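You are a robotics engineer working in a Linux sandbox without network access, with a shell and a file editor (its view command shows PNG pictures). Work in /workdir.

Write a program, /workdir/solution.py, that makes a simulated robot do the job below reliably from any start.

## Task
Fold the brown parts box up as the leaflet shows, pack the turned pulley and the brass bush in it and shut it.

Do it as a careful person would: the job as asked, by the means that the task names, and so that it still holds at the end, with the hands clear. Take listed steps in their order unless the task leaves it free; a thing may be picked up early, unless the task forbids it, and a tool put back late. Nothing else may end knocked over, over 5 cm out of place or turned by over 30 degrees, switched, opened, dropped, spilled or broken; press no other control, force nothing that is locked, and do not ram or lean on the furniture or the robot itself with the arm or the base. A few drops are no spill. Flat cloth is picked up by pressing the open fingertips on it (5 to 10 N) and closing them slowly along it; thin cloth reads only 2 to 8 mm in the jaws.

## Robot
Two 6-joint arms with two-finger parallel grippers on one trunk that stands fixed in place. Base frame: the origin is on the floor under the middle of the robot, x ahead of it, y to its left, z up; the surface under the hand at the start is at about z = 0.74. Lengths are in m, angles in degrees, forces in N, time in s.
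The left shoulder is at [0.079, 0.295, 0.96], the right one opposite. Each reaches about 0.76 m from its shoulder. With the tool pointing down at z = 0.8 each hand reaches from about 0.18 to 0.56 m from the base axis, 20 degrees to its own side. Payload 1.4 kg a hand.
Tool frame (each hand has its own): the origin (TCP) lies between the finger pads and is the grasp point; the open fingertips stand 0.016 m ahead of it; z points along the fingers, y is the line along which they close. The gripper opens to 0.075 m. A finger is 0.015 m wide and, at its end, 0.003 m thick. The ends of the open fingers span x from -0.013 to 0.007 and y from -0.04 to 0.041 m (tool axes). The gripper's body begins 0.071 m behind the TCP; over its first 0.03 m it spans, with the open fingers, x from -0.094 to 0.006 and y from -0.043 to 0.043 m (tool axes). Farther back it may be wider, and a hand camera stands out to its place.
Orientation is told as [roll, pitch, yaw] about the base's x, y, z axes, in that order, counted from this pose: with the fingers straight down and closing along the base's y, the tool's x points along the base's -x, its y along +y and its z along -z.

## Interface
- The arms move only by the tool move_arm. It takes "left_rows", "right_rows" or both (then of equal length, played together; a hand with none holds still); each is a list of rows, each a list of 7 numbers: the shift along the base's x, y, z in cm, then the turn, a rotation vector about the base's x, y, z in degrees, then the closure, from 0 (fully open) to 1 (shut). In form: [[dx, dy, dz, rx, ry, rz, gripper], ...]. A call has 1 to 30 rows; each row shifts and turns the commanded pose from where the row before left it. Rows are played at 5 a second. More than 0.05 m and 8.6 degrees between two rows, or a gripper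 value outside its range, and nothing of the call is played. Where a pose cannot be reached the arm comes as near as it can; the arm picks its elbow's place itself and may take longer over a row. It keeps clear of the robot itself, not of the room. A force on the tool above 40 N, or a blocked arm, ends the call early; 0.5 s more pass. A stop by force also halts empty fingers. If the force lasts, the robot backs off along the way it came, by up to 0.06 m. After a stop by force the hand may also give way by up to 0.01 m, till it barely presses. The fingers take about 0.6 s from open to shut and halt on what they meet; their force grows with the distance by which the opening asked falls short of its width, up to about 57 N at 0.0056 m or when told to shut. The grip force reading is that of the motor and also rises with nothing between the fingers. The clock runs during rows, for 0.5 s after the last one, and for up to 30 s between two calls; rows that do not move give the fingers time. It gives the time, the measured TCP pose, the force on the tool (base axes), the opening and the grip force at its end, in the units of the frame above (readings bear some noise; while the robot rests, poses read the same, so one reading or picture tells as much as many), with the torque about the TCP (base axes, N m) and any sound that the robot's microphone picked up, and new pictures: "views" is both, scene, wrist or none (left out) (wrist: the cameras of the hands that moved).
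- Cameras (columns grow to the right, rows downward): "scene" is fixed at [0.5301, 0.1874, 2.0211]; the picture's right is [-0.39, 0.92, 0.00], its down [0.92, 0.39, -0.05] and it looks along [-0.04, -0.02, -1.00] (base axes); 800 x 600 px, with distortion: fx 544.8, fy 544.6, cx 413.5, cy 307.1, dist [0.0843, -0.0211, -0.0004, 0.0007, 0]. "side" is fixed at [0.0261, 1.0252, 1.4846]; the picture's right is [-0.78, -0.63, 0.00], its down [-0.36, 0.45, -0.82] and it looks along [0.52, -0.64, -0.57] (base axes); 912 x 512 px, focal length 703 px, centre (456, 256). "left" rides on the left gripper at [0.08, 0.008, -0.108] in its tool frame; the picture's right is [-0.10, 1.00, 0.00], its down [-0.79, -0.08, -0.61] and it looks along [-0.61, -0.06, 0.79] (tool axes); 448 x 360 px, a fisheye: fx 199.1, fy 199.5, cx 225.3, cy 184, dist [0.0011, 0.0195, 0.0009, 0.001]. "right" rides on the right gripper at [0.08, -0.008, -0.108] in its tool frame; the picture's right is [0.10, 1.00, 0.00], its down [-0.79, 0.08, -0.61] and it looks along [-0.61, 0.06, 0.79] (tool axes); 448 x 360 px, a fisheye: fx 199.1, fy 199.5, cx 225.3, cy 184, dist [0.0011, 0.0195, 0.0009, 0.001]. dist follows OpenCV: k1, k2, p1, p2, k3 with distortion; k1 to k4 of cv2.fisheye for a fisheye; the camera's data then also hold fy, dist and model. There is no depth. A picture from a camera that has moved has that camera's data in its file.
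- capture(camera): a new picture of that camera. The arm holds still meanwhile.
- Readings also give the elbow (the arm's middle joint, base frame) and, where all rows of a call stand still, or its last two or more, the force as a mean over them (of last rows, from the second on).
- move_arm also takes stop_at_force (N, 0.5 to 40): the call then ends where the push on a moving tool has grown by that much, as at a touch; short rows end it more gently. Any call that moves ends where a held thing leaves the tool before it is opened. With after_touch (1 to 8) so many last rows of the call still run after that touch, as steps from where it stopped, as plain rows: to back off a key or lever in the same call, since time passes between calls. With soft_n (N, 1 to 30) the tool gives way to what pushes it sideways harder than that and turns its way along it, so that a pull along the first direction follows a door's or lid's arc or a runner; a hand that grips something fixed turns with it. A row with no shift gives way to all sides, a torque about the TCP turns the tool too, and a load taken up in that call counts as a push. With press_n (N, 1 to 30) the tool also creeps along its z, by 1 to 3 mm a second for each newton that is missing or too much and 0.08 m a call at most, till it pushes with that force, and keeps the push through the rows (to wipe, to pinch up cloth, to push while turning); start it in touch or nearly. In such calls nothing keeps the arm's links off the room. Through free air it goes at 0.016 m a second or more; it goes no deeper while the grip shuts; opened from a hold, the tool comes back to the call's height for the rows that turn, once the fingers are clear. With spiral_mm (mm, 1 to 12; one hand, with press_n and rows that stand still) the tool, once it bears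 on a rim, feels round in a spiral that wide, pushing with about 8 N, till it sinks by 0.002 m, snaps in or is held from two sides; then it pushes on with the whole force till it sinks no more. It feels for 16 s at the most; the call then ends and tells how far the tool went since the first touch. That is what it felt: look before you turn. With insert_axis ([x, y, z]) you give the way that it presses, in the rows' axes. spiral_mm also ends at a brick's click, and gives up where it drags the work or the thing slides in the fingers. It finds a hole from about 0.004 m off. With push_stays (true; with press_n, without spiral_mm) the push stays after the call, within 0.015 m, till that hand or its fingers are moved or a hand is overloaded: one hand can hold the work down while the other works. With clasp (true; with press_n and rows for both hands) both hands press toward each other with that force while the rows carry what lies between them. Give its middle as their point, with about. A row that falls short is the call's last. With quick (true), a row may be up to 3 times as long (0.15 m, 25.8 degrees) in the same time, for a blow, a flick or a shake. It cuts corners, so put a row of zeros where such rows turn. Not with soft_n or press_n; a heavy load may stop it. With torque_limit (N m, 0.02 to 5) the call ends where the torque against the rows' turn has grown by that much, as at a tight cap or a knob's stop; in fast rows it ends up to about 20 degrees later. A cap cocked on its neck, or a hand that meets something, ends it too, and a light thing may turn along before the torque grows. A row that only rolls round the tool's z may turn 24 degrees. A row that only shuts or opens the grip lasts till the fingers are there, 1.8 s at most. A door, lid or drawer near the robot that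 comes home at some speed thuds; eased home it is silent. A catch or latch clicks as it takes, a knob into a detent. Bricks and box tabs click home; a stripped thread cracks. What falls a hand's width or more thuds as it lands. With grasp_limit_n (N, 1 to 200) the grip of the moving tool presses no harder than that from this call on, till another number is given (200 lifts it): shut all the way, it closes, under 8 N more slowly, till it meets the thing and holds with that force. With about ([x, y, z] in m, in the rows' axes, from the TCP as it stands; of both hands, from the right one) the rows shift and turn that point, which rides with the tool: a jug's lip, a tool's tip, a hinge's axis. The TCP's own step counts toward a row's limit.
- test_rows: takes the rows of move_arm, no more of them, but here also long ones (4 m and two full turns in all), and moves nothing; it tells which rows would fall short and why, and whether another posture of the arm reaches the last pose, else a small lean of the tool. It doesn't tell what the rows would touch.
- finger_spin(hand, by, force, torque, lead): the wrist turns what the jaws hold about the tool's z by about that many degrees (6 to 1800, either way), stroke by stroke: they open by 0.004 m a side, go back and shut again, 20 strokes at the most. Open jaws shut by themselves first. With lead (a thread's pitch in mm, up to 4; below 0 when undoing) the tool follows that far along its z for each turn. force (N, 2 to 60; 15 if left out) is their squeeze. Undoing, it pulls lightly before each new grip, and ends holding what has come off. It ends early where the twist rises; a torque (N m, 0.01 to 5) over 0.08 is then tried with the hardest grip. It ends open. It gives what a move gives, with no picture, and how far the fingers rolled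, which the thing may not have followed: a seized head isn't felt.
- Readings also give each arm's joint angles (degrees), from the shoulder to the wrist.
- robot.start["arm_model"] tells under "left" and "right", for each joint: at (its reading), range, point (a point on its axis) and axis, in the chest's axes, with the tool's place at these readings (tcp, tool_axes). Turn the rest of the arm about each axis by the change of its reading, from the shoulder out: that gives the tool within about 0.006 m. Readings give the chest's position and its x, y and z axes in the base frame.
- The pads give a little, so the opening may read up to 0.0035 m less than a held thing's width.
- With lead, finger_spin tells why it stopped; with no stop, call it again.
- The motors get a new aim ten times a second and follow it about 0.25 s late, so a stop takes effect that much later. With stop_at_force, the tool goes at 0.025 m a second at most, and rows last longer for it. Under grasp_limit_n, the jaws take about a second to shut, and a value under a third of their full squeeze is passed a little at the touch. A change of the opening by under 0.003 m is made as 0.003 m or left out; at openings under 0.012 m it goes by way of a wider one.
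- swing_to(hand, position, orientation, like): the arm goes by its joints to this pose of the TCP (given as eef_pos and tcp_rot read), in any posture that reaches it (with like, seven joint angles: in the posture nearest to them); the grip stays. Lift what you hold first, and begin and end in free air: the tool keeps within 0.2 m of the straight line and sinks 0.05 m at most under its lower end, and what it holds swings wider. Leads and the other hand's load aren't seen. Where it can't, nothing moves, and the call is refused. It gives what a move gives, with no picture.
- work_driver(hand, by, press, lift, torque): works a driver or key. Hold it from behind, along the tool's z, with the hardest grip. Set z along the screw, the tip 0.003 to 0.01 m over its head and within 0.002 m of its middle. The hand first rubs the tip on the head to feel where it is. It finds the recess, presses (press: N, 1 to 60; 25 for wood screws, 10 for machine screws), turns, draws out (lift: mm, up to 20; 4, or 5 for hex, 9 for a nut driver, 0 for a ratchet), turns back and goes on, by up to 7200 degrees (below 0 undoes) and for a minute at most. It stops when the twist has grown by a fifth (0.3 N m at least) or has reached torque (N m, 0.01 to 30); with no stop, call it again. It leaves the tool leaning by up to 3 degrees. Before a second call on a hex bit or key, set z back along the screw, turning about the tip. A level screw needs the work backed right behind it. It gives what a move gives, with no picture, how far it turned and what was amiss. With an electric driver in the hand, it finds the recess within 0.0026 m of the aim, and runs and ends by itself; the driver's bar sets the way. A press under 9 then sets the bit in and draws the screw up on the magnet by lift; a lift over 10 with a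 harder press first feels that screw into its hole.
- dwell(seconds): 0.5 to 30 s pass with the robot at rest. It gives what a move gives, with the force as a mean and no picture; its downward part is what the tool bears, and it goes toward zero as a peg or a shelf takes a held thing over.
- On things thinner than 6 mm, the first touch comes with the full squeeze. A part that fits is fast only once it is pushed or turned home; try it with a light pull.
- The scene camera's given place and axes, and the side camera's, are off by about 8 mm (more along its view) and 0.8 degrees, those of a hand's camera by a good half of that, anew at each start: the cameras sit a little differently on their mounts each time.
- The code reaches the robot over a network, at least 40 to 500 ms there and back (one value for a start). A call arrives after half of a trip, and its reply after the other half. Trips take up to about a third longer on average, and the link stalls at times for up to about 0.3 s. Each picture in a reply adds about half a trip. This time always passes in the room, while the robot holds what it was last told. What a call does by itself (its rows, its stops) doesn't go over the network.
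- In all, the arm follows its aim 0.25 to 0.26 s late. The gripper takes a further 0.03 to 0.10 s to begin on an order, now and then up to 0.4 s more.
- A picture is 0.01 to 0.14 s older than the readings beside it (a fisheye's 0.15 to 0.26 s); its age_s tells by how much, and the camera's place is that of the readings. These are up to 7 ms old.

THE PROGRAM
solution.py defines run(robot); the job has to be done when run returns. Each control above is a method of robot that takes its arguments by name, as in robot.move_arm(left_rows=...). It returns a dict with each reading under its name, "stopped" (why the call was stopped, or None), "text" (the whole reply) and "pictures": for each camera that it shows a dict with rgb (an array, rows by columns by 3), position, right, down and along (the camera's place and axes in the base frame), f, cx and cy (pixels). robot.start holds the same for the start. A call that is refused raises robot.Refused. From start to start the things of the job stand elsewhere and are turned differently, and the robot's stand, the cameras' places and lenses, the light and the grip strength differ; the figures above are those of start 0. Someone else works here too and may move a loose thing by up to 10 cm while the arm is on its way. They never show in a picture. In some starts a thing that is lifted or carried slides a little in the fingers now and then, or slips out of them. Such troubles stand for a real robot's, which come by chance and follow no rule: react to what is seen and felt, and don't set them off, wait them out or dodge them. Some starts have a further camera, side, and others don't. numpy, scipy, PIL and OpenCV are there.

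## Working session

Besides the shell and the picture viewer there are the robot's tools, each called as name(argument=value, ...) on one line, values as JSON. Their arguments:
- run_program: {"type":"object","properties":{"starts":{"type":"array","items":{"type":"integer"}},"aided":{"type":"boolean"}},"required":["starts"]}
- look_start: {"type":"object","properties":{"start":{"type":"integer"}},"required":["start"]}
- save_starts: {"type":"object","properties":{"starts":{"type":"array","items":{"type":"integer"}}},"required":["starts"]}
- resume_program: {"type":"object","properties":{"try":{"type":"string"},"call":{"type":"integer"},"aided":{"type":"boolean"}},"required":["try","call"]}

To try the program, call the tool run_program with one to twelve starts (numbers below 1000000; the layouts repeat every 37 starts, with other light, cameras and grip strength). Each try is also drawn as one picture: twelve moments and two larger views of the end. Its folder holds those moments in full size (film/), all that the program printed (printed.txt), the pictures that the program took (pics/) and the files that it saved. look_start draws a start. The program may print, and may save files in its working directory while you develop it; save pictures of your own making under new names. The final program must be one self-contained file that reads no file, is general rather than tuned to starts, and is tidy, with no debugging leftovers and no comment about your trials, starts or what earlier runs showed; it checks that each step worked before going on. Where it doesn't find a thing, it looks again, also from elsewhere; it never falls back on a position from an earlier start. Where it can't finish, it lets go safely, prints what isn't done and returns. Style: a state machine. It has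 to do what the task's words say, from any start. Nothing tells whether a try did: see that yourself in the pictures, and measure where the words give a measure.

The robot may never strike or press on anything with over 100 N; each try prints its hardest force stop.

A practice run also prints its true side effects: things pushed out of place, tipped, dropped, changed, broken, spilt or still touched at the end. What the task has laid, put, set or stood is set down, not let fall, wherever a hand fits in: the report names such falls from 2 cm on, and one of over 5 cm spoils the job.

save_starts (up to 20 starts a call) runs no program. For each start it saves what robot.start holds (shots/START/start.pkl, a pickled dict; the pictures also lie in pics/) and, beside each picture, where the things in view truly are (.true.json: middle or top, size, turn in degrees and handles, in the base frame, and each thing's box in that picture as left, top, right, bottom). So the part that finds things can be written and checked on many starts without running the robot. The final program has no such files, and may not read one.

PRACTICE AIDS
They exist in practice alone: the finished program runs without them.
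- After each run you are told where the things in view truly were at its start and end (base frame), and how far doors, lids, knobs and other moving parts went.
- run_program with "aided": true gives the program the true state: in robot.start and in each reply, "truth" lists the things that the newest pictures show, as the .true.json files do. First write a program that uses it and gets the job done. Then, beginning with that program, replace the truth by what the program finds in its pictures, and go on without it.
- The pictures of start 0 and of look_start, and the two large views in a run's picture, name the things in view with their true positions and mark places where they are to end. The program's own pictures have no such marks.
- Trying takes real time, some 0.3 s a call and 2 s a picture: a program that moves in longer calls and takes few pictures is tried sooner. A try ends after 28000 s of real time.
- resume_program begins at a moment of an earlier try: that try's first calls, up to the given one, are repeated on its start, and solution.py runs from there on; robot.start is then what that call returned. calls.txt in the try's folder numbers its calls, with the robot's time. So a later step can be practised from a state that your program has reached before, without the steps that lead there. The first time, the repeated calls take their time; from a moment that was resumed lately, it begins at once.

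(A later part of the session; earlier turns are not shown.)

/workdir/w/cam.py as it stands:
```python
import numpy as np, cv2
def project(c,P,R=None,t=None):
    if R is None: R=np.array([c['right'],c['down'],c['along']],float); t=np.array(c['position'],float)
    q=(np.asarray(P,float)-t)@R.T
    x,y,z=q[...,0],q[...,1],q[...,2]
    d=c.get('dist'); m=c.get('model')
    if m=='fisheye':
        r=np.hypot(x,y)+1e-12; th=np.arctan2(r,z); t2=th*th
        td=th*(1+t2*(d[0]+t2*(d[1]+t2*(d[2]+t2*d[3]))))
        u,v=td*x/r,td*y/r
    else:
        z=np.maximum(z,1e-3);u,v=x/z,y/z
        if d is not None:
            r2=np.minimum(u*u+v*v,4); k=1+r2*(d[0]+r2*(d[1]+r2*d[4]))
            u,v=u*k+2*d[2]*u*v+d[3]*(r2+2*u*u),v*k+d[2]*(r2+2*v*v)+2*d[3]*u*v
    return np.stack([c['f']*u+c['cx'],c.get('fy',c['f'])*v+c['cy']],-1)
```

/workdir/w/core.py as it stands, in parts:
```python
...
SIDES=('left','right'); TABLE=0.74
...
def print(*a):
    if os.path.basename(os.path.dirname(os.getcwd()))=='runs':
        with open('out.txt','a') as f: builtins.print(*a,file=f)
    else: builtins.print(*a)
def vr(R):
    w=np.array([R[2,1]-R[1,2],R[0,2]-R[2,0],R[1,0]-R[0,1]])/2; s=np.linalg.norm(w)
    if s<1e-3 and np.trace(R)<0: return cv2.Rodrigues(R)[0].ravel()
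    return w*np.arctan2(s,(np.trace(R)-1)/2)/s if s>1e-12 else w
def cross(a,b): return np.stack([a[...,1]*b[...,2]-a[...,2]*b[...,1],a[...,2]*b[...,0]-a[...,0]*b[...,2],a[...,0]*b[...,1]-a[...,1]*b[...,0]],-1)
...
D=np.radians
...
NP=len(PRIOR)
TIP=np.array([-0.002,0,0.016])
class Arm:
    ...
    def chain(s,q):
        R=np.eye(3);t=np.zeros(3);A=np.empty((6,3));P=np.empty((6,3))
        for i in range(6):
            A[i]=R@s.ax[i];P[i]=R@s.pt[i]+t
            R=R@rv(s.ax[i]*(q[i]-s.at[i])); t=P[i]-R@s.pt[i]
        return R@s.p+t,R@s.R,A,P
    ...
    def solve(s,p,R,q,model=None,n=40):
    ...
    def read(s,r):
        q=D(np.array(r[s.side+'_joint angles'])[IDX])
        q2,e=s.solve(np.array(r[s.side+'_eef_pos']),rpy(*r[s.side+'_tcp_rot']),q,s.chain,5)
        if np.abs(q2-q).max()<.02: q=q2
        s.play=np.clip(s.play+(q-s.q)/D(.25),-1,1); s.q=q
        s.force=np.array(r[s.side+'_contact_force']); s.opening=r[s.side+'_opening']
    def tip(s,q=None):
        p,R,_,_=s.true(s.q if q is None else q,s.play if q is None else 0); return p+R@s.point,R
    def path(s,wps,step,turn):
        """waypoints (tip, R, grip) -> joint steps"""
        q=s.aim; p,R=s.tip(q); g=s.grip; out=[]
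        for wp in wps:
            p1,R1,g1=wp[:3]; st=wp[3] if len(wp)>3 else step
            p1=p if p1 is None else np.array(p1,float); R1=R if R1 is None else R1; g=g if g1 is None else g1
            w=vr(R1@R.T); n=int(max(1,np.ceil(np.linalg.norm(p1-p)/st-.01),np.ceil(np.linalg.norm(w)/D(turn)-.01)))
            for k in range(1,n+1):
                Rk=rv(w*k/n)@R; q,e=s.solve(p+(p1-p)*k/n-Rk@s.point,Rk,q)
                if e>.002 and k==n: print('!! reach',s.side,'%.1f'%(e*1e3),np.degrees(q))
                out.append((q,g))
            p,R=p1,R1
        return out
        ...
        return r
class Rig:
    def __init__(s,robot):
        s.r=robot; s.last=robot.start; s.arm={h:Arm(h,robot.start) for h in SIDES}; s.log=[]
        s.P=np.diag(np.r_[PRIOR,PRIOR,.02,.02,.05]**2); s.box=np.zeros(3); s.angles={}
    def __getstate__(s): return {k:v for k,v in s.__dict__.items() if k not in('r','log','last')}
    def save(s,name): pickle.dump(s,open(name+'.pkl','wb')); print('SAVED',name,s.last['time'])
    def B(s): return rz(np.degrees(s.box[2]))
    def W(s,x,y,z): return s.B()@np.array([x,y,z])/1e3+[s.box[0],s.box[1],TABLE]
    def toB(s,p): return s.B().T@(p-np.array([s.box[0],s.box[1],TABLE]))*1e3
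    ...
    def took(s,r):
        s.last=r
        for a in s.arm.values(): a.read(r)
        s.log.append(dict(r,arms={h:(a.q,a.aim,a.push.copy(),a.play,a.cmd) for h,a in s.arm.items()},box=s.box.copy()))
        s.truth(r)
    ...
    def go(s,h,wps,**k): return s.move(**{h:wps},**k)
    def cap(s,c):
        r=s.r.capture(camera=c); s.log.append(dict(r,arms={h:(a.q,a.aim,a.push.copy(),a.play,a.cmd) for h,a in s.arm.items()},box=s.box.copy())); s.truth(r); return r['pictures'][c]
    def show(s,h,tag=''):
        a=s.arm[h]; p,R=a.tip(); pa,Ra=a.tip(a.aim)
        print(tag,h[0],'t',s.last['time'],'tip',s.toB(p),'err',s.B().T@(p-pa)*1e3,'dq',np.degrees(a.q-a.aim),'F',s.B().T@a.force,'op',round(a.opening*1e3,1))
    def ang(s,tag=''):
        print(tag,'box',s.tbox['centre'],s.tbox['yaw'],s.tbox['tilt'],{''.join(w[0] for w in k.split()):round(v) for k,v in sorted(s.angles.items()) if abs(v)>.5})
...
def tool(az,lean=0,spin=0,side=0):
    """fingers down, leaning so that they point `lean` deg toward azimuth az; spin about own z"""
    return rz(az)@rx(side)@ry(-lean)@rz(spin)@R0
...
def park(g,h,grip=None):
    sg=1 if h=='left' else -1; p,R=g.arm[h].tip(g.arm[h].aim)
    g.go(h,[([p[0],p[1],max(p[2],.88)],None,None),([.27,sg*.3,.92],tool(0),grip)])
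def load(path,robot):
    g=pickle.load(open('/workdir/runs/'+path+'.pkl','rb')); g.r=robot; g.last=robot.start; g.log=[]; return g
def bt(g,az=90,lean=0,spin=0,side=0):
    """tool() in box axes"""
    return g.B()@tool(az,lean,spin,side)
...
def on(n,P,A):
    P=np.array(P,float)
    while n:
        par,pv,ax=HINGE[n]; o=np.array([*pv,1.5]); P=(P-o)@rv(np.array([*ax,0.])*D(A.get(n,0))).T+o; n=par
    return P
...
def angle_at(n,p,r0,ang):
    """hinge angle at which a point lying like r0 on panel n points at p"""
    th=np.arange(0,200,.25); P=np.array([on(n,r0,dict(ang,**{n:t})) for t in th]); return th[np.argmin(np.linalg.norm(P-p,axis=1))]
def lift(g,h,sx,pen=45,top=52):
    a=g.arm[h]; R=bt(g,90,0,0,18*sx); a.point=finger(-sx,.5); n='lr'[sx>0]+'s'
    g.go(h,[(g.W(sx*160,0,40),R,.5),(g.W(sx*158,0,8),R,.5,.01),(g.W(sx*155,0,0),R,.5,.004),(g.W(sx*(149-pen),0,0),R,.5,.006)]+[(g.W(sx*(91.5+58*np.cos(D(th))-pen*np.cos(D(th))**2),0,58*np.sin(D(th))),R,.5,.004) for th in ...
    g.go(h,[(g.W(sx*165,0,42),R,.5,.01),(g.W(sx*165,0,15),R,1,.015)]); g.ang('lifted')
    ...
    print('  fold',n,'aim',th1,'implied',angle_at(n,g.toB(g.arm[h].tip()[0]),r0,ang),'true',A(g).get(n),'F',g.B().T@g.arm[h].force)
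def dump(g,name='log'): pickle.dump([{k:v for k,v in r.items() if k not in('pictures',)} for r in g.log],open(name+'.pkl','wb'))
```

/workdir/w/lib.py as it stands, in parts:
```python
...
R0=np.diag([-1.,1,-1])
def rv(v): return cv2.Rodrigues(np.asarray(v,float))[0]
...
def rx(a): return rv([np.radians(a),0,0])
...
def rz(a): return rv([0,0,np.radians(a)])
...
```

```bash
cd /workdir; cat > /tmp/k.py <<'E'
import sys; sys.path.insert(0,'/workdir/w')
from core import *
g=pickle.load(open('runs/015_start10/ls.pkl','rb')); L=pickle.load(open('runs/015_start10/log.pkl','rb'))
np.set_printoptions(precision=2,suppress=True,linewidth=200)
for h in SIDES:
    a=g.arm[h]; X=[];Y=[]
    for r in L:
        q,aim,push,play,cmd=r['arms'][h]; qc,_=a.solve(cmd[0],cmd[1],q,a.chain)
        p,R,A_,P=a.chain(q); J=np.vstack([cross(A_,p-P).T,A_.T])
        tau=J.T@np.r_[r[h+'_contact_force'],r[h+'_wrist_torque']]
        X.append(np.degrees(q-qc));Y.append(tau)
    X=np.array(X);Y=np.array(Y)
    if h=='left':
        for x,y in zip(X[6:16],Y[6:16]): print(x,y)
    else:
        for x,y in zip(X[:7],Y[:7]): print(x,y)
    print(h,[ (round((X[:,i]@Y[:,i])/(X[:,i]@X[:,i])*57.3,1), round(np.corrcoef(X[:,i],Y[:,i])[0,1],2)) for i in range(6)])
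print(L[-1]['text'])
E
python3 /tmp/k.py; ls runs/015_start10/pics
```

```text
[-3.89 -2.22  0.44  4.97 11.14 -4.62] [-4.61 -1.95  0.6   1.57  2.14 -0.65]
[-3.37  1.9   0.81  1.25 11.29 -3.66] [-4.13  0.65  0.43 -0.02  2.29 -0.57]
[-3.06  1.91  0.94  1.   11.31 -3.17] [-3.45  0.61  0.69  0.23  1.97 -0.5 ]
[-2.7   1.83  0.91  1.08 11.34 -2.78] [-3.35  0.75  0.99  0.41  1.93 -0.47]
[-2.42  1.68  0.72  1.34 10.97 -2.5 ] [-2.74  0.12  0.25  0.16  1.59 -0.38]
[-2.27  1.39  0.73  1.39 10.12 -2.34] [-2.62  0.68  0.9   0.36  1.61 -0.35]
[-2.05  1.19  0.84  1.24  9.28 -2.11] [-2.35 -0.11  0.15  0.18  1.39 -0.33]
[ 0.33 -0.81 -0.92  1.56  0.39  0.66] [ 0.17 -0.29 -0.11  0.12 -0.15  0.07]
[-1.61  1.3  -1.43  1.2   2.85 -1.79] [-1.97 -0.2  -0.46 -0.26  0.91 -0.27]
[-2.06  0.67 -1.26  0.61  4.49 -1.98] [-2.13 -1.28 -1.13 -0.23  0.82 -0.26]
left [(np.float64(65.6), np.float64(0.98)), (np.float64(9.5), np.float64(0.36)), (np.float64(34.0), np.float64(0.8)), (np.float64(13.8), np.float64(0.42)), (np.float64(9.8), np.float64(0.98)), (np.float64(8.2), np.float64(0.99))]
[-0.97 -5.95 -1.19  6.48 -0.96 -0.72] [-1.72 -7.08 -1.62  1.69 -0.29 -0.26]
[-1.98 -5.41 -0.52  9.05 -1.52 -1.96] [-1.99 -6.74 -1.14  2.18 -0.06 -0.31]
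[ 0.26 -2.87 -2.17  3.35 -3.15  1.42] [-0.67 -5.36 -2.51  0.11 -0.57  0.15]
[ 0.18 -4.93 -0.3   7.27 -4.17  0.14] [-0.14 -5.76 -0.86  1.88 -0.9  -0.09]
[-2.14 -3.48 -2.26  4.98 -0.75 -2.2 ] [-2.21 -6.59 -2.41  0.78 -0.03 -0.23]
[-0.36 -5.32 -0.81  5.82 -1.45  0.21] [-1.23 -6.44 -1.7   1.36 -0.42 -0.09]
[-0.46 -5.26 -0.87  5.86 -1.68  0.13] [-1.02 -6.23 -1.57  1.38 -0.5  -0.12]
right [(np.float64(76.9), np.float64(0.8)), (np.float64(70.2), np.float64(0.45)), (np.float64(78.9), np.float64(0.79)), (np.float64(13.4), np.float64(0.9)), (np.float64(13.0), np.float64(0.72)), (np.float64(6.8), np.float64(0.79))]
time: 148.2
left_eef_pos: [0.3687, 0.2077, 0.8455]
left_tcp_rot: [-28.5, -1.4, -12.0]
left_contact_force: [0.4, -1.9, -0.4]
left_mean force: [-0.37, -0.26, -0.61]
left_wrist_torque: [0.03, -0.02, 0.04]
left_opening: 0.0
left_finger_force: 42.5
left_joint angles: [3.6, 29.4, 0.0, 103.7, 50.1, 61.6, -9.6]
left_elbow: [0.209, 0.2911, 1.19]
right_eef_pos: [0.3312, 0.008, 0.7573]
right_tcp_rot: [9.8, 3.5, -11.9]
right_contact_force: [-2.4, -6.0, 18.6]
right_mean force: [-1.8, -6.01, 18.6]
right_wrist_torque: [-0.1, -0.07, -0.09]
right_opening: 0.0
right_finger_force: 38.5
right_joint angles: [40.3, 45.6, 0.0, 95.4, 33.3, 81.3, 52.9]
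right_elbow: [0.219, -0.1651, 1.1451]
left joints allow a turn about the tool's z of: [110.0, -130.0]
chest position: [-0.0002, -0.0001, 0.96]
chest axes: [[1.0, 0.0, 0.0002], [0.0, 1.0, 0.0001], [-0.0002, -0.0001, 1.0]]
034_left.json
034_left.png
072_left.json
072_left.png
```

```bash
cd /workdir
python3 - <<'E'
import re
s=open('/workdir/w/core.py').read()
old=s[s.index("    def path(s,wps"):s.index("class Rig:")]
new='''    load=np.zeros(3)
    def path(s,wps,step,turn):
        """waypoints (tip, R, grip, step, force) -> joint steps"""
        q=s.aim; p,R=s.tip(q); g=s.grip; F=s.load; out=[]
        for wp in wps:
            p1,R1,g1,st,F1=(*wp,None,None,None,None)[:5]
            p1=p if p1 is None else np.array(p1,float); R1=R if R1 is None else R1; g=g if g1 is None else g1
            F1=np.zeros(3) if F1 is None else np.array(F1,float); st=st or step
            w=vr(R1@R.T); n=int(max(1,np.ceil(np.linalg.norm(p1-p)/st-.01),np.ceil(np.linalg.norm(w)/D(turn)-.01),np.ceil(np.linalg.norm(F1-F)/4-.01)))
            for k in range(1,n+1):
                Rk=rv(w*k/n)@R; q,e=s.solve(p+(p1-p)*k/n-Rk@s.point,Rk,q)
                if e>.002 and k==n: print('!! reach',s.side,'%.1f'%(e*1e3),np.degrees(q))
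                out.append((q,g,F+(F1-F)*k/n))
            p,R,F=p1,R1,F1
        return out
    def torque(s,q,F):
        p,R,A,P=s.chain(q); return cross(A,p+R@s.point-P)@F
    def row(s,q,g,F,ff=1):
        s.push=np.clip(s.push+(q-s.aim)/D(.1),-1,1)*ff; s.aim=q; s.grip=g; s.load=F
        p,R,_,_=s.chain(q+s.push*s.band-s.bias+s.torque(q,F)/STIFF)
        r=np.r_[(p-s.cmd[0])*100,np.degrees(vr(R@s.cmd[1].T))]; s.cmd=(p,R)
        return r
    def felt(s):
        """force that the tip exerts, from how far the joints trail their command"""
        p,R,A,P=s.chain(s.q); J=cross(A,p+R@s.point-P); W=1/(s.band*STIFF)
        tau=STIFF*(s.aim-s.q)+s.torque(s.aim,s.load)
        return np.linalg.lstsq(J*W[:,None],tau*W,rcond=None)[0]
'''
s=s.replace(old,new).replace("TIP=np.array","STIFF=np.array([80,80,80,10,10,10.])\nTIP=np.array")
s=s.replace("""'dq',np.degrees(a.q-a.aim),'F',s.B().T@a.force,""","""'felt',s.B().T@a.felt(),'F',s.B().T@a.force,""")
s=s[:s.index("def lift(")]+s[s.index("def dump("):]
s+='''
def wp(g,P,R=None,grip=None,step=None,F=(0,0,0)): return (g.W(*P),R,grip,step and step/1e3,g.B()@np.array(F,float))
def normal(n,ang): return on(n,(0,0,2.5),ang)-on(n,(0,0,1.5),ang)
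def resync(g):
    """box pose from truth"""
    t=g.tbox; g.box[:2]=t['centre'][:2]
'''
open('/workdir/w/core.py','w').write(s)
E
tail -5 runs/015_start10/calls.txt | cut -c1-150
cat > solution.py <<'E'
import sys,os
sys.path.insert(0,'/workdir/w')
from core import *
def run(robot):
    g=load('015_start10/ls',robot); h='left'; a=g.arm[h]; g.box[1]+=.004
    a.point=TIP+[0,0,0]; r0=(-91.5-45,0,-3)
    Rf=lambda t: bt(g,90,0,0,-np.interp(t,[50,90,130,170],[50,35,25,10]))
    def arc(t0,t1,load=1):
        W=[]
        for t in np.linspace(t0,t1,int(abs(t1-t0)/8)+2):
            W.append(wp(g,on('ls',r0,{'ls':t}),Rf(t),1,10,load*normal('ls',{'ls':t})*.15*D(.4*t+8)/.045))
        g.go(h,W,rest=1)
    def rep(tag): print(tag,'implied',angle_at('ls',g.toB(a.tip()[0]),r0,{}),'true',A(g)['ls'],'felt',g.B().T@a.felt())
    g.go(h,[wp(g,(-160,0,60),Rf(50),1),wp(g,(-150,0,25),Rf(50),1)])
    arc(40,116); rep('116'); g.took(robot.dwell(seconds=25)); rep('held'); arc(116,40,0); rep('back')
    for t in (116,116,135,150,160,168,176):
        arc(40,t); rep(t); arc(t,45,0); rep('back')
    g.took(robot.dwell(seconds=25)); rep('later')
    g.go('left',[wp(g,(-150,0,90))],rest=2,views='wrist'); g.ang(); g.save('ls'); dump(g)
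E
```

```text
46 138.7 s move_arm
47 141.2 s move_arm
48 144.3 s move_arm
49 146.8 s move_arm
50 148.2 s move_arm
```

resume_program(try="015_start10", call=50, aided=true)

```text
start 10: the program ran to its end; ended at 264 s after 20 calls; force stops 0; side effects: pk box is still touched; picture: runs/016_start10/film.png
truly, at the start (base frame, m): brown parts box middle [0.341, 0.069, 0.741], turned -101.0 degrees; turned pulley middle [0.417, -0.137, 0.748], turned 157.0 degrees; brown parts box inside top [0.343, 0.068, 0.743], turned -101.0 degrees; brass bush middle [0.46, -0.23, 0.749], turned 157.0 degrees; brown parts box right back ear middle [0.405, -0.066, 0.741], turned to 0.0 degrees (shut 90.0, open 0.0); brown parts box right side middle [0.319, -0.05, 0.741], turned to -0.0 degrees (shut 90.0, open 0.0); brown parts box front wall middle [0.252, 0.085, 0.741], turned to -0.0 degrees (shut 90.0, open 0.0); brown parts box left side middle [0.364, 0.187, 0.741], turned to -0.0 degrees (shut 90.0, open 0.0); brown parts box wall top middle [0.22, 0.091, 0.741], turned to -0.0 degrees (shut 90.0, open 0.0); brown parts box left front ear middle [0.277, 0.203, 0.741], turned to -0.0 degrees (shut 90.0, open 0.0); brown parts box right lid wing middle [0.498, -0.07, 0.741], turned to 0.0 degrees (shut 90.0, open 0.0); brown parts box right front ear middle [0.233, -0.034, 0.741], turned to -0.0 degrees (shut 90.0, open 0.0); brown parts box back wall middle [0.431, 0.052, 0.741], turned to -0.0 degrees (shut 90.0, open 0.0); brown parts box inner wall middle [0.189, 0.097, 0.741], turned to -0.0 degrees (shut 90.0, open 0.0); brown parts box left back ear middle [0.45, 0.171, 0.741], turned to 0.0 degrees (shut 90.0, open 0.0); brown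 parts box lid middle [0.515, 0.036, 0.741], turned to -0.0 degrees (shut 90.0, open 0.0)
truly, at the end (base frame, m): brown parts box middle [0.343, 0.075, 0.741], turned -101.0 degrees; turned pulley middle [0.417, -0.137, 0.748], turned 157.0 degrees; brown parts box inside top [0.345, 0.075, 0.743], turned -101.0 degrees; brass bush middle [0.46, -0.23, 0.749], turned 157.0 degrees; brown parts box right side middle [0.321, -0.043, 0.742], turned to 0.2 degrees (shut 90.0, open 0.0); brown parts box left side middle [0.36, 0.166, 0.771], turned to 88.1 degrees (shut 90.0, open 0.0); brown parts box right front ear middle [0.235, -0.027, 0.742], turned to -0.0 degrees (shut 90.0, open 0.0); brown parts box right back ear middle [0.407, -0.059, 0.742], turned to 0.1 degrees (shut 90.0, open 0.0); brown parts box front wall middle [0.254, 0.092, 0.742], turned to 0.0 degrees (shut 90.0, open 0.0); brown parts box back wall middle [0.432, 0.059, 0.741], turned to 0.1 degrees (shut 90.0, open 0.0); brown parts box left front ear middle [0.28, 0.196, 0.77], turned to -28.4 degrees (shut 90.0, open 0.0); brown parts box left back ear middle [0.446, 0.164, 0.77], turned to -28.4 degrees (shut 90.0, open 0.0); brown parts box wall top middle [0.222, 0.098, 0.742], turned to -0.0 degrees (shut 90.0, open 0.0); brown parts box inner wall middle [0.191, 0.104, 0.742], turned to -0.0 degrees (shut 90.0, open 0.0); brown parts box right lid wing middle [0.499, -0.064, 0.742], turned to 0.1 degrees (shut 90.0, open 0.0); brown parts box lid middle [0.516, 0.043, 0.742], turned to -0.1 degrees (shut 90.0, open 0.0)
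truly, parts that move: brown parts box right back ear turns from 90 (shut) to 0 (open) degrees: 0 at the start, 0 to 0.1 on the way, 0.1 at the end; brown parts box right side turns from 90 (shut) to 0 (open) degrees: -0 at the start, -0 to 0.2 on the way, 0.2 at the end; brown parts box front wall turns from 90 (shut) to 0 (open) degrees: -0 at the start, -0 to 0.1 on the way, 0 at the end; brown parts box left side turns from 90 (shut) to 0 (open) degrees: -0 at the start, -0 to 150.2 on the way, 88.1 at the end; brown parts box wall top turns from 90 (shut) to 0 (open) degrees: -0 at the start, -0 to -0 on the way, -0 at the end; brown parts box left front ear turns from 90 (shut) to 0 (open) degrees: -0 at the start, -38.2 to -0 on the way, -28.4 at the end; brown parts box right lid wing turns from 90 (shut) to 0 (open) degrees: 0 at the start, 0 to 0.1 on the way, 0.1 at the end; brown parts box right front ear turns from 90 (shut) to 0 (open) degrees: -0 at the start, -0 to -0 on the way, -0 at the end
```

```bash
/workdir/w/o
```

```text
== runs/016_start10
116 implied 119.0 true 115.6 felt [ 2.5 -0.  -2.8]
held implied 119.25 true 116.3 felt [ 1.9 -0.1 -1.4]
back implied 35.0 true 68.2 felt [0.9 0.4 0.3]
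116 implied 119.75 true 116.6 felt [ 2.4 -0.1 -2.9]
back implied 42.0 true 68.2 felt [ 0.6  0.  -0.2]
116 implied 120.5 true 117.5 felt [ 2.1 -0.2 -2.7]
back implied 41.5 true 68.5 felt [ 0.8 -0.1 -0.3]
135 implied 137.75 true 134.2 felt [ 2.1 -0.2 -3.8]
back implied 42.75 true 73.4 felt [ 0.5 -0.1  0.1]
150 implied 145.25 true 140.6 felt [ 3.3  0.1 -8.5]
back implied 42.75 true 78.1 felt [ 0.2 -0.1  0.3]
160 implied 148.75 true 143.7 felt [  3.7   0.4 -11.7]
back implied 42.5 true 81.8 felt [-0.1  0.   0.5]
168 implied 152.0 true 146.9 felt [  3.6   0.5 -14.6]
back implied 42.75 true 84.7 felt [ 0.4 -0.1 -0. ]
176 implied 155.5 true 150.2 felt [  3.3   0.5 -16.9]
back implied 42.0 true 88.1 felt [ 0.3 -0.1  0.2]
later implied 41.25 true 88.1 felt [ 1.  -0.3 -0.7]
 box [0.343, 0.075, 0.741] -101.0 0 {'lbe': -28, 'lfe': -28, 'ls': 88}
SAVED ls 263.8
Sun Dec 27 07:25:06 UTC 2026
```

```bash
cd /workdir; python3 - <<'E'
s=open('solution.py').read()
s=s[:s.index("    arc(40,116); rep('116')")]+'''    for T in (0,3,6,12,25,50,100,200):
        arc(45,127); t=A(g)['ls']
        for i in range(int(np.ceil(T/25))): g.took(robot.dwell(seconds=min(T,25)))
        t2=A(g)['ls']; arc(127,45,0); print(T,t,t2,A(g)['ls'],A(g)['lfe'],g.last['time'])
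'''
open('solution.py','w').write(s)
E
```

```text
(no output)
```

resume_program(try="015_start10", call=50, aided=true)

```text
start 10: the program ran to its end; ended at 611 s after 35 calls; force stops 0; side effects: pk box is still touched; picture: runs/017_start10/film.png
truly, at the start (base frame, m): brown parts box middle [0.341, 0.069, 0.741], turned -101.0 degrees; turned pulley middle [0.417, -0.137, 0.748], turned 157.0 degrees; brown parts box inside top [0.343, 0.068, 0.743], turned -101.0 degrees; brass bush middle [0.46, -0.23, 0.749], turned 157.0 degrees; brown parts box right back ear middle [0.405, -0.066, 0.741], turned to 0.0 degrees (shut 90.0, open 0.0); brown parts box right side middle [0.319, -0.05, 0.741], turned to -0.0 degrees (shut 90.0, open 0.0); brown parts box front wall middle [0.252, 0.085, 0.741], turned to -0.0 degrees (shut 90.0, open 0.0); brown parts box left side middle [0.364, 0.187, 0.741], turned to -0.0 degrees (shut 90.0, open 0.0); brown parts box wall top middle [0.22, 0.091, 0.741], turned to -0.0 degrees (shut 90.0, open 0.0); brown parts box left front ear middle [0.277, 0.203, 0.741], turned to -0.0 degrees (shut 90.0, open 0.0); brown parts box right lid wing middle [0.498, -0.07, 0.741], turned to 0.0 degrees (shut 90.0, open 0.0); brown parts box right front ear middle [0.233, -0.034, 0.741], turned to -0.0 degrees (shut 90.0, open 0.0); brown parts box back wall middle [0.431, 0.052, 0.741], turned to -0.0 degrees (shut 90.0, open 0.0); brown parts box inner wall middle [0.189, 0.097, 0.741], turned to -0.0 degrees (shut 90.0, open 0.0); brown parts box left back ear middle [0.45, 0.171, 0.741], turned to 0.0 degrees (shut 90.0, open 0.0); brown parts box lid middle [0.515, 0.036, 0.741], turned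 to -0.0 degrees (shut 90.0, open 0.0)
truly, at the end (base frame, m): brown parts box middle [0.345, 0.079, 0.741], turned -101.0 degrees; turned pulley middle [0.417, -0.137, 0.748], turned 157.0 degrees; brown parts box inside top [0.346, 0.079, 0.743], turned -101.0 degrees; brass bush middle [0.46, -0.23, 0.749], turned 157.0 degrees; brown parts box left side middle [0.363, 0.175, 0.77], turned to 77.0 degrees (shut 90.0, open 0.0); brown parts box right side middle [0.322, -0.039, 0.742], turned to 0.3 degrees (shut 90.0, open 0.0); brown parts box left front ear middle [0.277, 0.192, 0.77], turned to 0.0 degrees (shut 90.0, open 0.0); brown parts box left back ear middle [0.449, 0.159, 0.77], turned to 0.1 degrees (shut 90.0, open 0.0); brown parts box right front ear middle [0.236, -0.022, 0.742], turned to -0.0 degrees (shut 90.0, open 0.0); brown parts box right back ear middle [0.408, -0.056, 0.742], turned to 0.1 degrees (shut 90.0, open 0.0); brown parts box front wall middle [0.256, 0.096, 0.742], turned to 0.0 degrees (shut 90.0, open 0.0); brown parts box back wall middle [0.434, 0.062, 0.741], turned to 0.1 degrees (shut 90.0, open 0.0); brown parts box wall top middle [0.224, 0.103, 0.742], turned to -0.0 degrees (shut 90.0, open 0.0); brown parts box inner wall middle [0.192, 0.109, 0.742], turned to -0.0 degrees (shut 90.0, open 0.0); brown parts box right lid wing middle [0.5, -0.061, 0.742], turned to 0.0 degrees (shut 90.0, open 0.0); brown parts box left lid wing middle [0.541, 0.151, 0.742], turned to -0.0 degrees (shut 90.0, open 0.0)
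truly, parts that move: brown parts box right back ear turns from 90 (shut) to 0 (open) degrees: 0 at the start, 0 to 0.1 on the way, 0.1 at the end; brown parts box right side turns from 90 (shut) to 0 (open) degrees: -0 at the start, -0 to 0.3 on the way, 0.3 at the end; brown parts box front wall turns from 90 (shut) to 0 (open) degrees: -0 at the start, -0 to -0 on the way, 0 at the end; brown parts box left side turns from 90 (shut) to 0 (open) degrees: -0 at the start, -0 to 129.9 on the way, 77 at the end; brown parts box wall top turns from 90 (shut) to 0 (open) degrees: -0 at the start, -0 to -0 on the way, -0 at the end; brown parts box left front ear turns from 90 (shut) to 0 (open) degrees: -0 at the start, -0 to -0 on the way, 0 at the end; brown parts box right lid wing turns from 90 (shut) to 0 (open) degrees: 0 at the start, 0 to 0.1 on the way, 0 at the end; brown parts box right front ear turns from 90 (shut) to 0 (open) degrees: -0 at the start, -0 to -0 on the way, -0 at the end
```

```bash
/workdir/w/o
```

```text
== runs/017_start10
0 126.4 126.4 66.6 0.0 157.2
3 126.2 126.4 73.0 0.0 167.5
6 127.5 127.6 75.3 0.0 180.7
12 127.7 127.8 75.6 0.0 200.0
25 127.7 128.0 75.8 0.0 232.2
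50 127.5 128.0 75.8 0.0 290.1
100 127.8 128.3 76.0 0.0 399.2
200 129.7 129.7 77.0 0.0 611.0
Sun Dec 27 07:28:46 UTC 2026
```

```bash
cd /workdir
cat > solution.py <<'E'
import sys,os,re
sys.path.insert(0,'/workdir/w')
from core import *
import copy
def run(robot):
    g=Rig(robot); first=True
    for l1,s1,gr in ((0,0,1),(12,0,1),(25,0,1),(0,90,1),(20,90,1),(20,-90,1)):
        g.go('right',[((.33,-.25,.9),tool(0),gr)])
        g.go('left',[((.33,.05,.86),rx(-l1)@rz(-s1 if s1<0 else -s1)@R0,gr)],rest=2)
        out=[]
        for l2,s2,dx,dz in ((0,0,0,0),(12,0,0,0),(25,0,0,0),(25,0,0,.04),(0,0,-.08,0),(0,90,0,0),(20,90,0,0)):
            a=copy.deepcopy(g.arm['right']); R=rx(l2)@rz(s2)@R0; y0=-.22
            r0=[[*map(float,a.row(*s,0)),gr] for s in a.path([((.33+dx,y0,.86+dz),R,gr)],1,180)]
            rows=r0+[[0,1,0,0,0,0,gr]]*26
            t=robot.test_rows(right_rows=rows)['text']
            if first: print(t); first=False
            m=re.search(r'[Rr]ows? (\d+)',t); out.append((l2,s2,dx,dz,round(27-(int(m[1])-len(r0))) if m else t[:40]))
        print(l1,s1,out)
E
```

```text
(no output)
```

resume_program(try="005_start10", call=0, aided=true)

```text
refused: call: 1 to 52 in that try
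```

```bash
cd /workdir; cat $(ls -d runs/* | tail -1)/out.txt
```

```text
0 126.4 126.4 66.6 0.0 157.2
3 126.2 126.4 73.0 0.0 167.5
6 127.5 127.6 75.3 0.0 180.7
12 127.7 127.8 75.6 0.0 200.0
25 127.7 128.0 75.8 0.0 232.2
50 127.5 128.0 75.8 0.0 290.1
100 127.8 128.3 76.0 0.0 399.2
200 129.7 129.7 77.0 0.0 611.0
```

run_program(starts=[10])

```text
start 10: the program ran to its end; ended at 30 s after 54 calls; force stops 0; side effects: none; picture: runs/018_start10/film.png
truly, at the start (base frame, m): brown parts box middle [0.341, 0.069, 0.741], turned -101.0 degrees; turned pulley middle [0.417, -0.137, 0.748], turned 157.0 degrees; brown parts box inside top [0.343, 0.068, 0.743], turned -101.0 degrees; brass bush middle [0.46, -0.23, 0.749], turned 157.0 degrees; brown parts box right back ear middle [0.405, -0.066, 0.741], turned to 0.0 degrees (shut 90.0, open 0.0); brown parts box right side middle [0.319, -0.05, 0.741], turned to -0.0 degrees (shut 90.0, open 0.0); brown parts box front wall middle [0.252, 0.085, 0.741], turned to -0.0 degrees (shut 90.0, open 0.0); brown parts box left side middle [0.364, 0.187, 0.741], turned to -0.0 degrees (shut 90.0, open 0.0); brown parts box wall top middle [0.22, 0.091, 0.741], turned to -0.0 degrees (shut 90.0, open 0.0); brown parts box left front ear middle [0.277, 0.203, 0.741], turned to -0.0 degrees (shut 90.0, open 0.0); brown parts box right lid wing middle [0.498, -0.07, 0.741], turned to 0.0 degrees (shut 90.0, open 0.0); brown parts box right front ear middle [0.233, -0.034, 0.741], turned to -0.0 degrees (shut 90.0, open 0.0); brown parts box back wall middle [0.431, 0.052, 0.741], turned to -0.0 degrees (shut 90.0, open 0.0); brown parts box inner wall middle [0.189, 0.097, 0.741], turned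 to -0.0 degrees (shut 90.0, open 0.0); brown parts box left back ear middle [0.45, 0.171, 0.741], turned to 0.0 degrees (shut 90.0, open 0.0); brown parts box lid middle [0.515, 0.036, 0.741], turned to -0.0 degrees (shut 90.0, open 0.0)
truly, at the end (base frame, m): brown parts box middle [0.341, 0.069, 0.741], turned -101.0 degrees; turned pulley middle [0.417, -0.137, 0.748], turned 157.0 degrees; brown parts box inside top [0.343, 0.068, 0.743], turned -101.0 degrees; brass bush middle [0.46, -0.23, 0.749], turned 157.0 degrees; brown parts box front wall middle [0.252, 0.085, 0.741], turned to -0.0 degrees (shut 90.0, open 0.0); brown parts box left front ear middle [0.277, 0.203, 0.741], turned to -0.0 degrees (shut 90.0, open 0.0); brown parts box wall top middle [0.22, 0.091, 0.741], turned to -0.0 degrees (shut 90.0, open 0.0); brown parts box left side middle [0.364, 0.187, 0.741], turned to -0.0 degrees (shut 90.0, open 0.0); brown parts box inner wall middle [0.189, 0.097, 0.741], turned to -0.0 degrees (shut 90.0, open 0.0); brown parts box back wall middle [0.431, 0.052, 0.741], turned to -0.0 degrees (shut 90.0, open 0.0); brown parts box left back ear middle [0.45, 0.171, 0.741], turned to 0.0 degrees (shut 90.0, open 0.0); brown parts box right front ear middle [0.233, -0.034, 0.741], turned to -0.0 degrees (shut 90.0, open 0.0); brown parts box right side middle [0.319, -0.05, 0.741], turned to -0.0 degrees (shut 90.0, open 0.0); brown parts box right back ear middle [0.405, -0.066, 0.741], turned to 0.0 degrees (shut 90.0, open 0.0); brown parts box lid middle [0.515, 0.036, 0.741], turned to -0.0 degrees (shut 90.0, open 0.0); brown parts box left lid wing middle [0.537, 0.142, 0.741], turned to 0.0 degrees (shut 90.0, open 0.0)
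truly, parts that move: brown parts box right back ear turns from 90 (shut) to 0 (open) degrees: 0 at the start, 0 to 0 on the way, 0 at the end; brown parts box right side turns from 90 (shut) to 0 (open) degrees: -0 at the start, -0 to -0 on the way, -0 at the end; brown parts box front wall turns from 90 (shut) to 0 (open) degrees: -0 at the start, -0 to -0 on the way, -0 at the end; brown parts box left side turns from 90 (shut) to 0 (open) degrees: -0 at the start, -0 to -0 on the way, -0 at the end; brown parts box wall top turns from 90 (shut) to 0 (open) degrees: -0 at the start, -0 to -0 on the way, -0 at the end; brown parts box left front ear turns from 90 (shut) to 0 (open) degrees: -0 at the start, -0 to -0 on the way, -0 at the end; brown parts box right lid wing turns from 90 (shut) to 0 (open) degrees: 0 at the start, 0 to 0 on the way, 0 at the end; brown parts box right front ear turns from 90 (shut) to 0 (open) degrees: -0 at the start, -0 to -0 on the way, -0 at the end
```

```bash
cd /workdir; cat $(ls -d runs/* | tail -1)/out.txt
```

```text
right hand would fall short: row 14, 15, 16, 17, 18, 19, 20, 21, 22, 23, 24, 25, 26, 27 (row 14: the arm would meet the other arm; short by 0.012 m and 0.0 degrees; no clear posture reaches the last pose from here)
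0 0 [(0, 0, 0, 0, 14), (12, 0, 0, 0, 11), (25, 0, 0, 0, 7), (25, 0, 0, 0.04, 6), (0, 0, -0.08, 0, 11), (0, 90, 0, 0, 17), (20, 90, 0, 0, 10)]
12 0 [(0, 0, 0, 0, 10), (12, 0, 0, 0, 6), (25, 0, 0, 0, 2), (25, 0, 0, 0.04, 2), (0, 0, -0.08, 0, 6), (0, 90, 0, 0, 11), (20, 90, 0, 0, 5)]
25 0 [(0, 0, 0, 0, 6), (12, 0, 0, 0, 2), (25, 0, 0, 0, 'every row is in reach'), (25, 0, 0, 0.04, 'every row is in reach'), (0, 0, -0.08, 0, 3), (0, 90, 0, 0, 8), (20, 90, 0, 0, 1)]
0 90 [(0, 0, 0, 0, 16), (12, 0, 0, 0, 11), (25, 0, 0, 0, 7), (25, 0, 0, 0.04, 9), (0, 0, -0.08, 0, 18), (0, 90, 0, 0, 22), (20, 90, 0, 0, 16)]
20 90 [(0, 0, 0, 0, 9), (12, 0, 0, 0, 6), (25, 0, 0, 0, 2), (25, 0, 0, 0.04, 1), (0, 0, -0.08, 0, 11), (0, 90, 0, 0, 17), (20, 90, 0, 0, 10)]
!! reach left 416.4 [  34.9   -2.9  140.2   30.5   73.7 -116.9]
20 -90 [(0, 0, 0, 0, 'every row is in reach'), (12, 0, 0, 0, 'every row is in reach'), (25, 0, 0, 0, 'every row is in reach'), (25, 0, 0, 0.04, 'every row is in reach'), (0, 0, -0.08, 0, 2), (0, 90, 0, 0, 1), (20, 90, 0, 0, 'every row is in reach')]
```

```bash
cd /workdir
cat > w/ops.py <<'E'
from core import *
Z=np.array([0,0,1.])
def other(h): return SIDES[h=='left']
def orient(g,h,u,lean,p=None,tilt=0,flip=None):
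    """fingers close along u (box axes) and point `lean` deg toward -u; camera on the robot's side"""
    u=g.B()@np.array([*u[:2],0.]); t=np.cross(Z,u); sg=1 if h=='left' else -1
    rad=np.array([g.box[0]-.06,g.box[1]-.3*sg,0]) if p is None else np.array([p[0]-.06,p[1]-.3*sg,0])
    x=t if (t@rad<0)!=bool(flip) else -t
    R=np.column_stack([x,np.cross(-Z,x),-Z])
    return rv(u*D(tilt))@rv(t*D(lean))@R
def pad(R,g,u,grip):
    """tool point on the pad of the finger that lies toward +u"""
    return TIP+[0,np.sign(R[:,1]@g.B()@np.array([*u[:2],0.]))*.0376*(1-grip),0]
def up(g,h,z=110,grip=None):
    a=g.arm[h]; p=g.toB(a.tip(a.aim)[0]); g.go(h,[wp(g,p,None,None),wp(g,(p[0],p[1],z),None,grip)])
def hold(g,h,P,u,lean=12,F=18,z=3):
    a=g.arm[h]; a.point=TIP; R=orient(g,h,u,lean,g.W(*P,0))
    g.go(h,[wp(g,(*P,100),R,1),wp(g,(*P,z+12),R,1,20),wp(g,(*P,z),R,1,5),wp(g,(*P,z),R,1,5,(0,0,-F))],rest=1); g.show(h,'hold')
def tru(g):
    P={'brown parts box':(0,0)}; T=g.tbox; old=g.box.copy(); g.box[:2]=T['centre'][:2]+g.off
    if abs((np.degrees(g.box[2])-T['yaw']+180)%360-180)>.7: g.box[2]=D(T['yaw'])
    print('   box moved',(g.box-old)*[1e3,1e3,57.3])
def poke(g,h,o,u,L,n,top=28,N=9,lean=15):
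    a=g.arm[h]; o=np.array([*o,0.]); u=np.array([*u,0.]); R=orient(g,h,u,lean,g.W(*(o+u*L))); a.point=pad(R,g,u,.5)
    W=[wp(g,o+u*(L+10)+Z*90,R,.5),wp(g,o+u*(L+10)+Z*12,R,.5,20),wp(g,o+u*(L+7),R,.5,5),wp(g,o+u*(L+7),R,.5,5,-5*Z),wp(g,o+u*L,R,.5,4,-5*Z-2*u),wp(g,o+u*L,R,.5,4,-5*Z-N*u)]
    g.go(h,W); g.show(h,'bite')
    W=[]
    for t in np.linspace(0,top,8):
        d=u*np.cos(D(t))+Z*np.sin(D(t)); nn=Z*np.cos(D(t))-u*np.sin(D(t)); W.append(wp(g,o+d*L,R,.5,6,-N*d+nn*t/25))
    g.go(h,W,rest=1); g.show(h,'lift %.1f'%A(g).get(n,0)); g.took(g.r.dwell(seconds=5)); g.show(h,'held %.1f'%A(g).get(n,0))
    g.go(h,[wp(g,o+d*L,R,.5,6,-4*d),wp(g,o+u*(L+3)+Z*10,R,.5,8,-1*u),wp(g,o+u*(L+12)+Z*3,R,.5,8)]); g.ang('poked')
def foldover(g,h,o,u,L,n,t0,t1,k=.15,lean=25,secs=8,s=10):
    a=g.arm[h]; o=np.array([*o,1.5]); u=np.array([*u,0.]); R=orient(g,h,u,lean,g.W(*(o+u*L))); a.point=pad(R,g,u,.5)
    def at(t,load=1,gap=0):
        d=u*np.cos(D(t))+Z*np.sin(D(t)); nn=Z*np.cos(D(t))-u*np.sin(D(t)); f=max(t,90-lean); P=o+d*L-nn*(1.5+gap)-s*(u*np.cos(D(f))+Z*np.sin(D(f)))
        P=P-nn*3*max(0,np.sin(D(t-90+lean)))
        P[2]=max(P[2],.5); return wp(g,P,R,.5,10,load*(nn*k*D(.4*t+8)/(L-s)*1e3-d*np.interp(t,[30,70],[2,0])))
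    g.go(h,[wp(g,o+u*(L+10)-Z*.5,R,.5,8)]+[at(t) for t in np.linspace(t0,t1,int((t1-t0)/8))],rest=1); g.show(h,'fold %.1f'%A(g).get(n,0))
    g.took(g.r.dwell(seconds=secs)); top=A(g).get(n,0)
    g.go(h,[at(t,0) for t in np.linspace(t1,.6*t1-14,6)]); p=g.toB(a.tip(a.aim)[0]); g.go(h,[wp(g,p+(u*np.sin(D(lean))+Z*np.cos(D(lean)))*60,R,.5)]); g.ang('folded from %.1f'%top)
E
cat > solution.py <<'E'
import sys,os
sys.path.insert(0,'/workdir/w')
from ops import *
def run(robot):
    g=load('005_start10/cal',robot); g.off=g.box[:2]-g.tbox['centre'][:2]; print(g.off*1e3)
    for h,sx,n in (('left',-1,'ls'),('right',1,'rs')):
        hold(g,other(h),(-sx*45,0),(-sx,0)); tru(g)
        poke(g,h,(sx*91.5,0),(sx,0),58.2,n); tru(g)
        foldover(g,h,(sx*91.5,0),(sx,0),58.2,n,10,136); tru(g)
        up(g,other(h))
        park(g,h)
    park(g,'left'); g.save('sides'); g.cap('side'); dump(g)
E
```

```text
(no output)
```

resume_program(try="005_start10", call=20, aided=true)

```text
start 10: the program ran to its end; ended at 153 s after 24 calls; force stops 0; side effects: none; picture: runs/019_start10/film.png
truly, at the start (base frame, m): brown parts box middle [0.341, 0.069, 0.741], turned -101.0 degrees; turned pulley middle [0.417, -0.137, 0.748], turned 157.0 degrees; brown parts box inside top [0.343, 0.068, 0.743], turned -101.0 degrees; brass bush middle [0.46, -0.23, 0.749], turned 157.0 degrees; brown parts box right back ear middle [0.405, -0.066, 0.741], turned to 0.0 degrees (shut 90.0, open 0.0); brown parts box right side middle [0.319, -0.05, 0.741], turned to -0.0 degrees (shut 90.0, open 0.0); brown parts box front wall middle [0.252, 0.085, 0.741], turned to -0.0 degrees (shut 90.0, open 0.0); brown parts box left side middle [0.364, 0.187, 0.741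], turned to -0.0 degrees (shut 90.0, open 0.0); brown parts box wall top middle [0.22, 0.091, 0.741], turned to -0.0 degrees (shut 90.0, open 0.0); brown parts box left front ear middle [0.277, 0.203, 0.741], turned to -0.0 degrees (shut 90.0, open 0.0); brown parts box right lid wing middle [0.498, -0.07, 0.741], turned to 0.0 degrees (shut 90.0, open 0.0); brown parts box right front ear middle [0.233, -0.034, 0.741], turned to -0.0 degrees (shut 90.0, open 0.0); brown parts box back wall middle [0.431, 0.052, 0.741], turned to -0.0 degrees (shut 90.0, open 0.0); brown parts box inner wall middle [0.189, 0.097, 0.741], turned to -0.0 degrees (shut 90.0, open 0.0); brown parts box left back ear middle [0.45, 0.171, 0.741], turned to 0.0 degrees (shut 90.0, open 0.0); brown parts box lid middle [0.515, 0.036, 0.741], turned to -0.0 degrees (shut 90.0, open 0.0)
truly, at the end (base frame, m): brown parts box middle [0.341, 0.069, 0.741], turned -101.0 degrees; turned pulley middle [0.417, -0.137, 0.748], turned 157.0 degrees; brown parts box inside top [0.343, 0.069, 0.743], turned -101.0 degrees; brass bush middle [0.46, -0.23, 0.749], turned 157.0 degrees; brown parts box left front ear middle [0.273, 0.181, 0.77], turned to 0.0 degrees (shut 90.0, open 0.0); brown parts box left side middle [0.359, 0.165, 0.77], turned to 77.9 degrees (shut 90.0, open 0.0); brown parts box left back ear middle [0.445, 0.149, 0.77], turned to 0.0 degrees (shut 90.0, open 0.0); brown parts box wall top middle [0.22, 0.092, 0.742], turned to 0.0 degrees (shut 90.0, open 0.0); brown parts box front wall middle [0.252, 0.086, 0.742], turned to 0.1 degrees (shut 90.0, open 0.0); brown parts box inner wall middle [0.189, 0.098, 0.742], turned to 0.0 degrees (shut 90.0, open 0.0); brown parts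 box right side middle [0.323, -0.027, 0.77], turned to 77.7 degrees (shut 90.0, open 0.0); brown parts box right front ear middle [0.237, -0.011, 0.77], turned to 0.1 degrees (shut 90.0, open 0.0); brown parts box right back ear middle [0.409, -0.043, 0.77], turned to 0.1 degrees (shut 90.0, open 0.0); brown parts box back wall middle [0.43, 0.052, 0.742], turned to 0.0 degrees (shut 90.0, open 0.0); brown parts box left lid wing middle [0.537, 0.142, 0.742], turned to 0.0 degrees (shut 90.0, open 0.0); brown parts box right lid wing middle [0.497, -0.07, 0.742], turned to -0.0 degrees (shut 90.0, open 0.0)
truly, parts that move: brown parts box right back ear turns from 90 (shut) to 0 (open) degrees: 0 at the start, 0 to 0.1 on the way, 0.1 at the end; brown parts box right side turns from 90 (shut) to 0 (open) degrees: -0 at the start, -0 to 132.1 on the way, 77.7 at the end; brown parts box front wall turns from 90 (shut) to 0 (open) degrees: -0 at the start, -0 to 0.1 on the way, 0.1 at the end; brown parts box left side turns from 90 (shut) to 0 (open) degrees: -0 at the start, -0 to 132.7 on the way, 77.9 at the end; brown parts box wall top turns from 90 (shut) to 0 (open) degrees: -0 at the start, -0 to -0 on the way, 0 at the end; brown parts box left front ear turns from 90 (shut) to 0 (open) degrees: -0 at the start, -0 to -0 on the way, 0 at the end; brown parts box right lid wing turns from 90 (shut) to 0 (open) degrees: 0 at the start, 0 to 0 on the way, -0 at the end; brown parts box right front ear turns from 90 (shut) to 0 (open) degrees: -0 at the start, -0 to 0.1 on the way, 0.1 at the end
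```

```bash
/workdir/w/o
```

```text
== runs/019_start10
[2.6 4. ]
hold r t 71.9 tip [49.7  0.7  0.2] err [ 4.7  0.7 -2.8] felt [  0.2  -0.  -16.3] F [ 0.7  0.5 21.7] op 0.0
   box moved [ 0.   0.  -1.2]
bite l t 76.5 tip [-145.3    0.6    0.9] err [4.4 0.6 0.9] felt [ 8.  -0.1 -5.3] F [-9.3  0.5  8.1] op 38.6
lift 21.5 l t 79.2 tip [-141.3    1.3   22.3] err [ 1.6  1.3 -5. ] felt [ 7.6 -0.5 -2.3] F [-7.7 -0.7 -1. ] op 38.6
held 22.5 l t 84.9 tip [-140.9    1.4   23.3] err [ 2.   1.4 -4. ] felt [ 7.6 -0.4 -2.7] F [-7.9 -0.1 -1.2] op 38.6
poked box [0.341, 0.069, 0.741] -101.0 0 {'ls': 6}
   box moved [0. 0. 0.]
fold 130.7 l t 91.5 tip [-59.7   1.3  37.3] err [ 0.2  1.3 -0.8] felt [ 2.  -0.1 -2.3] F [-1.   0.1  3. ] op 38.1
folded from 132.7 box [0.341, 0.069, 0.741] -101.0 0 {'ls': 78}
   box moved [0. 0. 0.]
hold l t 113.9 tip [-48.8  -1.    0.7] err [-3.8 -1.  -2.3] felt [  0.3  -0.1 -17.6] F [-0.7  0.7 20. ] op 0.0
   box moved [0. 0. 0.]
bite r t 118.0 tip [145.7   0.6  -0.3] err [-4.   0.6 -0.3] felt [-8.7  0.1 -5. ] F [ 8.1 -1.9  5.4] op 38.6
lift 17.9 r t 120.6 tip [142.3   2.9  19. ] err [-0.5  2.9 -8.3] felt [-6.8 -0.4  1.2] F [ 8.2 -1.2 -2.7] op 38.6
held 18.9 r t 126.3 tip [142.    2.7  20.2] err [-0.9  2.7 -7.1] felt [-6.9 -0.3  1. ] F [ 7.9  1.  -1.8] op 38.6
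poked box [0.341, 0.069, 0.741] -101.0 0 {'ls': 78, 'rs': 5}
   box moved [0. 0. 0.]
fold 130.9 r t 132.9 tip [61.   3.2 37.2] err [ 1.1  3.2 -0.9] felt [-2.2 -0.2 -1.5] F [ 3.2 -1.7  1.9] op 38.1
folded from 132.1 box [0.341, 0.069, 0.741] -101.0 0 {'ls': 78, 'rs': 78}
   box moved [0. 0. 0.]
SAVED sides 153.1
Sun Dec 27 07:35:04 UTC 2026
```

```bash
cd /workdir; cat >> w/ops.py <<'E'
def ear(g,h,sx,sy,top=142,secs=8,r=38):
    a=g.arm[h]; R=orient(g,h,(sx,0),0,g.W(sx*91,sy*58,0)); n='lr'[sx>0]+'fb'[sy>0]+'e'
    slant=R[:,0]@g.B()@[0,sy,0]>0; xc=-.024 if slant else .004; a.point=np.array([xc,0,.016-.020])
    def at(t,w=None,z=56,load=1):
        d=np.array([-sx*np.sin(D(t)),sy*np.cos(D(t)),0]); nn=np.array([-sx*np.cos(D(t)),-sy*np.sin(D(t)),0])
        P=np.array([sx*91.5,sy*58.3,z])+d*r-nn*1.5+[sx*np.interp(t,[60,100],[4.5,0]),0,0]
        w=w or min(50,93.5-sx*P[0]+np.interp(t,[90,120],[10,0]))
        return wp(g,P+[sx*w/2,0,0],R,1-w/75.2,12,nn*load*np.interp(t,[0,90,125],[.3,1.2,1]))
    g.go(h,[at(-35,50,100,0),at(-35,50,load=0)]+[at(t) for t in np.linspace(0,top,14)],rest=2); g.show(h,'ear %.1f side %.1f'%(A(g).get(n,0),A(g)[n[0]+'s']))
    g.took(g.r.dwell(seconds=secs)); t=A(g).get(n,0)
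    g.go(h,[at(t,load=0) for t in np.linspace(top,85,5)]+[at(65,55,load=0),at(65,55,100,0)]); g.ang('ear from %.1f'%t)
E
tail -2 runs/019_start10/calls.txt; cat > solution.py <<'E'
import sys,os
sys.path.insert(0,'/workdir/w')
from ops import *
def run(robot):
    g=load('019_start10/sides',robot)
    for h,sx in (('left',-1),('right',1)):
        hold(g,other(h),(-sx*35,0),(-sx,0),18,12); tru(g)
        for sy in (-1,1): ear(g,h,sx,sy); tru(g)
        up(g,other(h))
        park(g,h)
    park(g,'left'); g.save('ears'); g.cap('side'); dump(g)
E
```

```text
43 153.1 s move_arm
44 153.3 s capture
```

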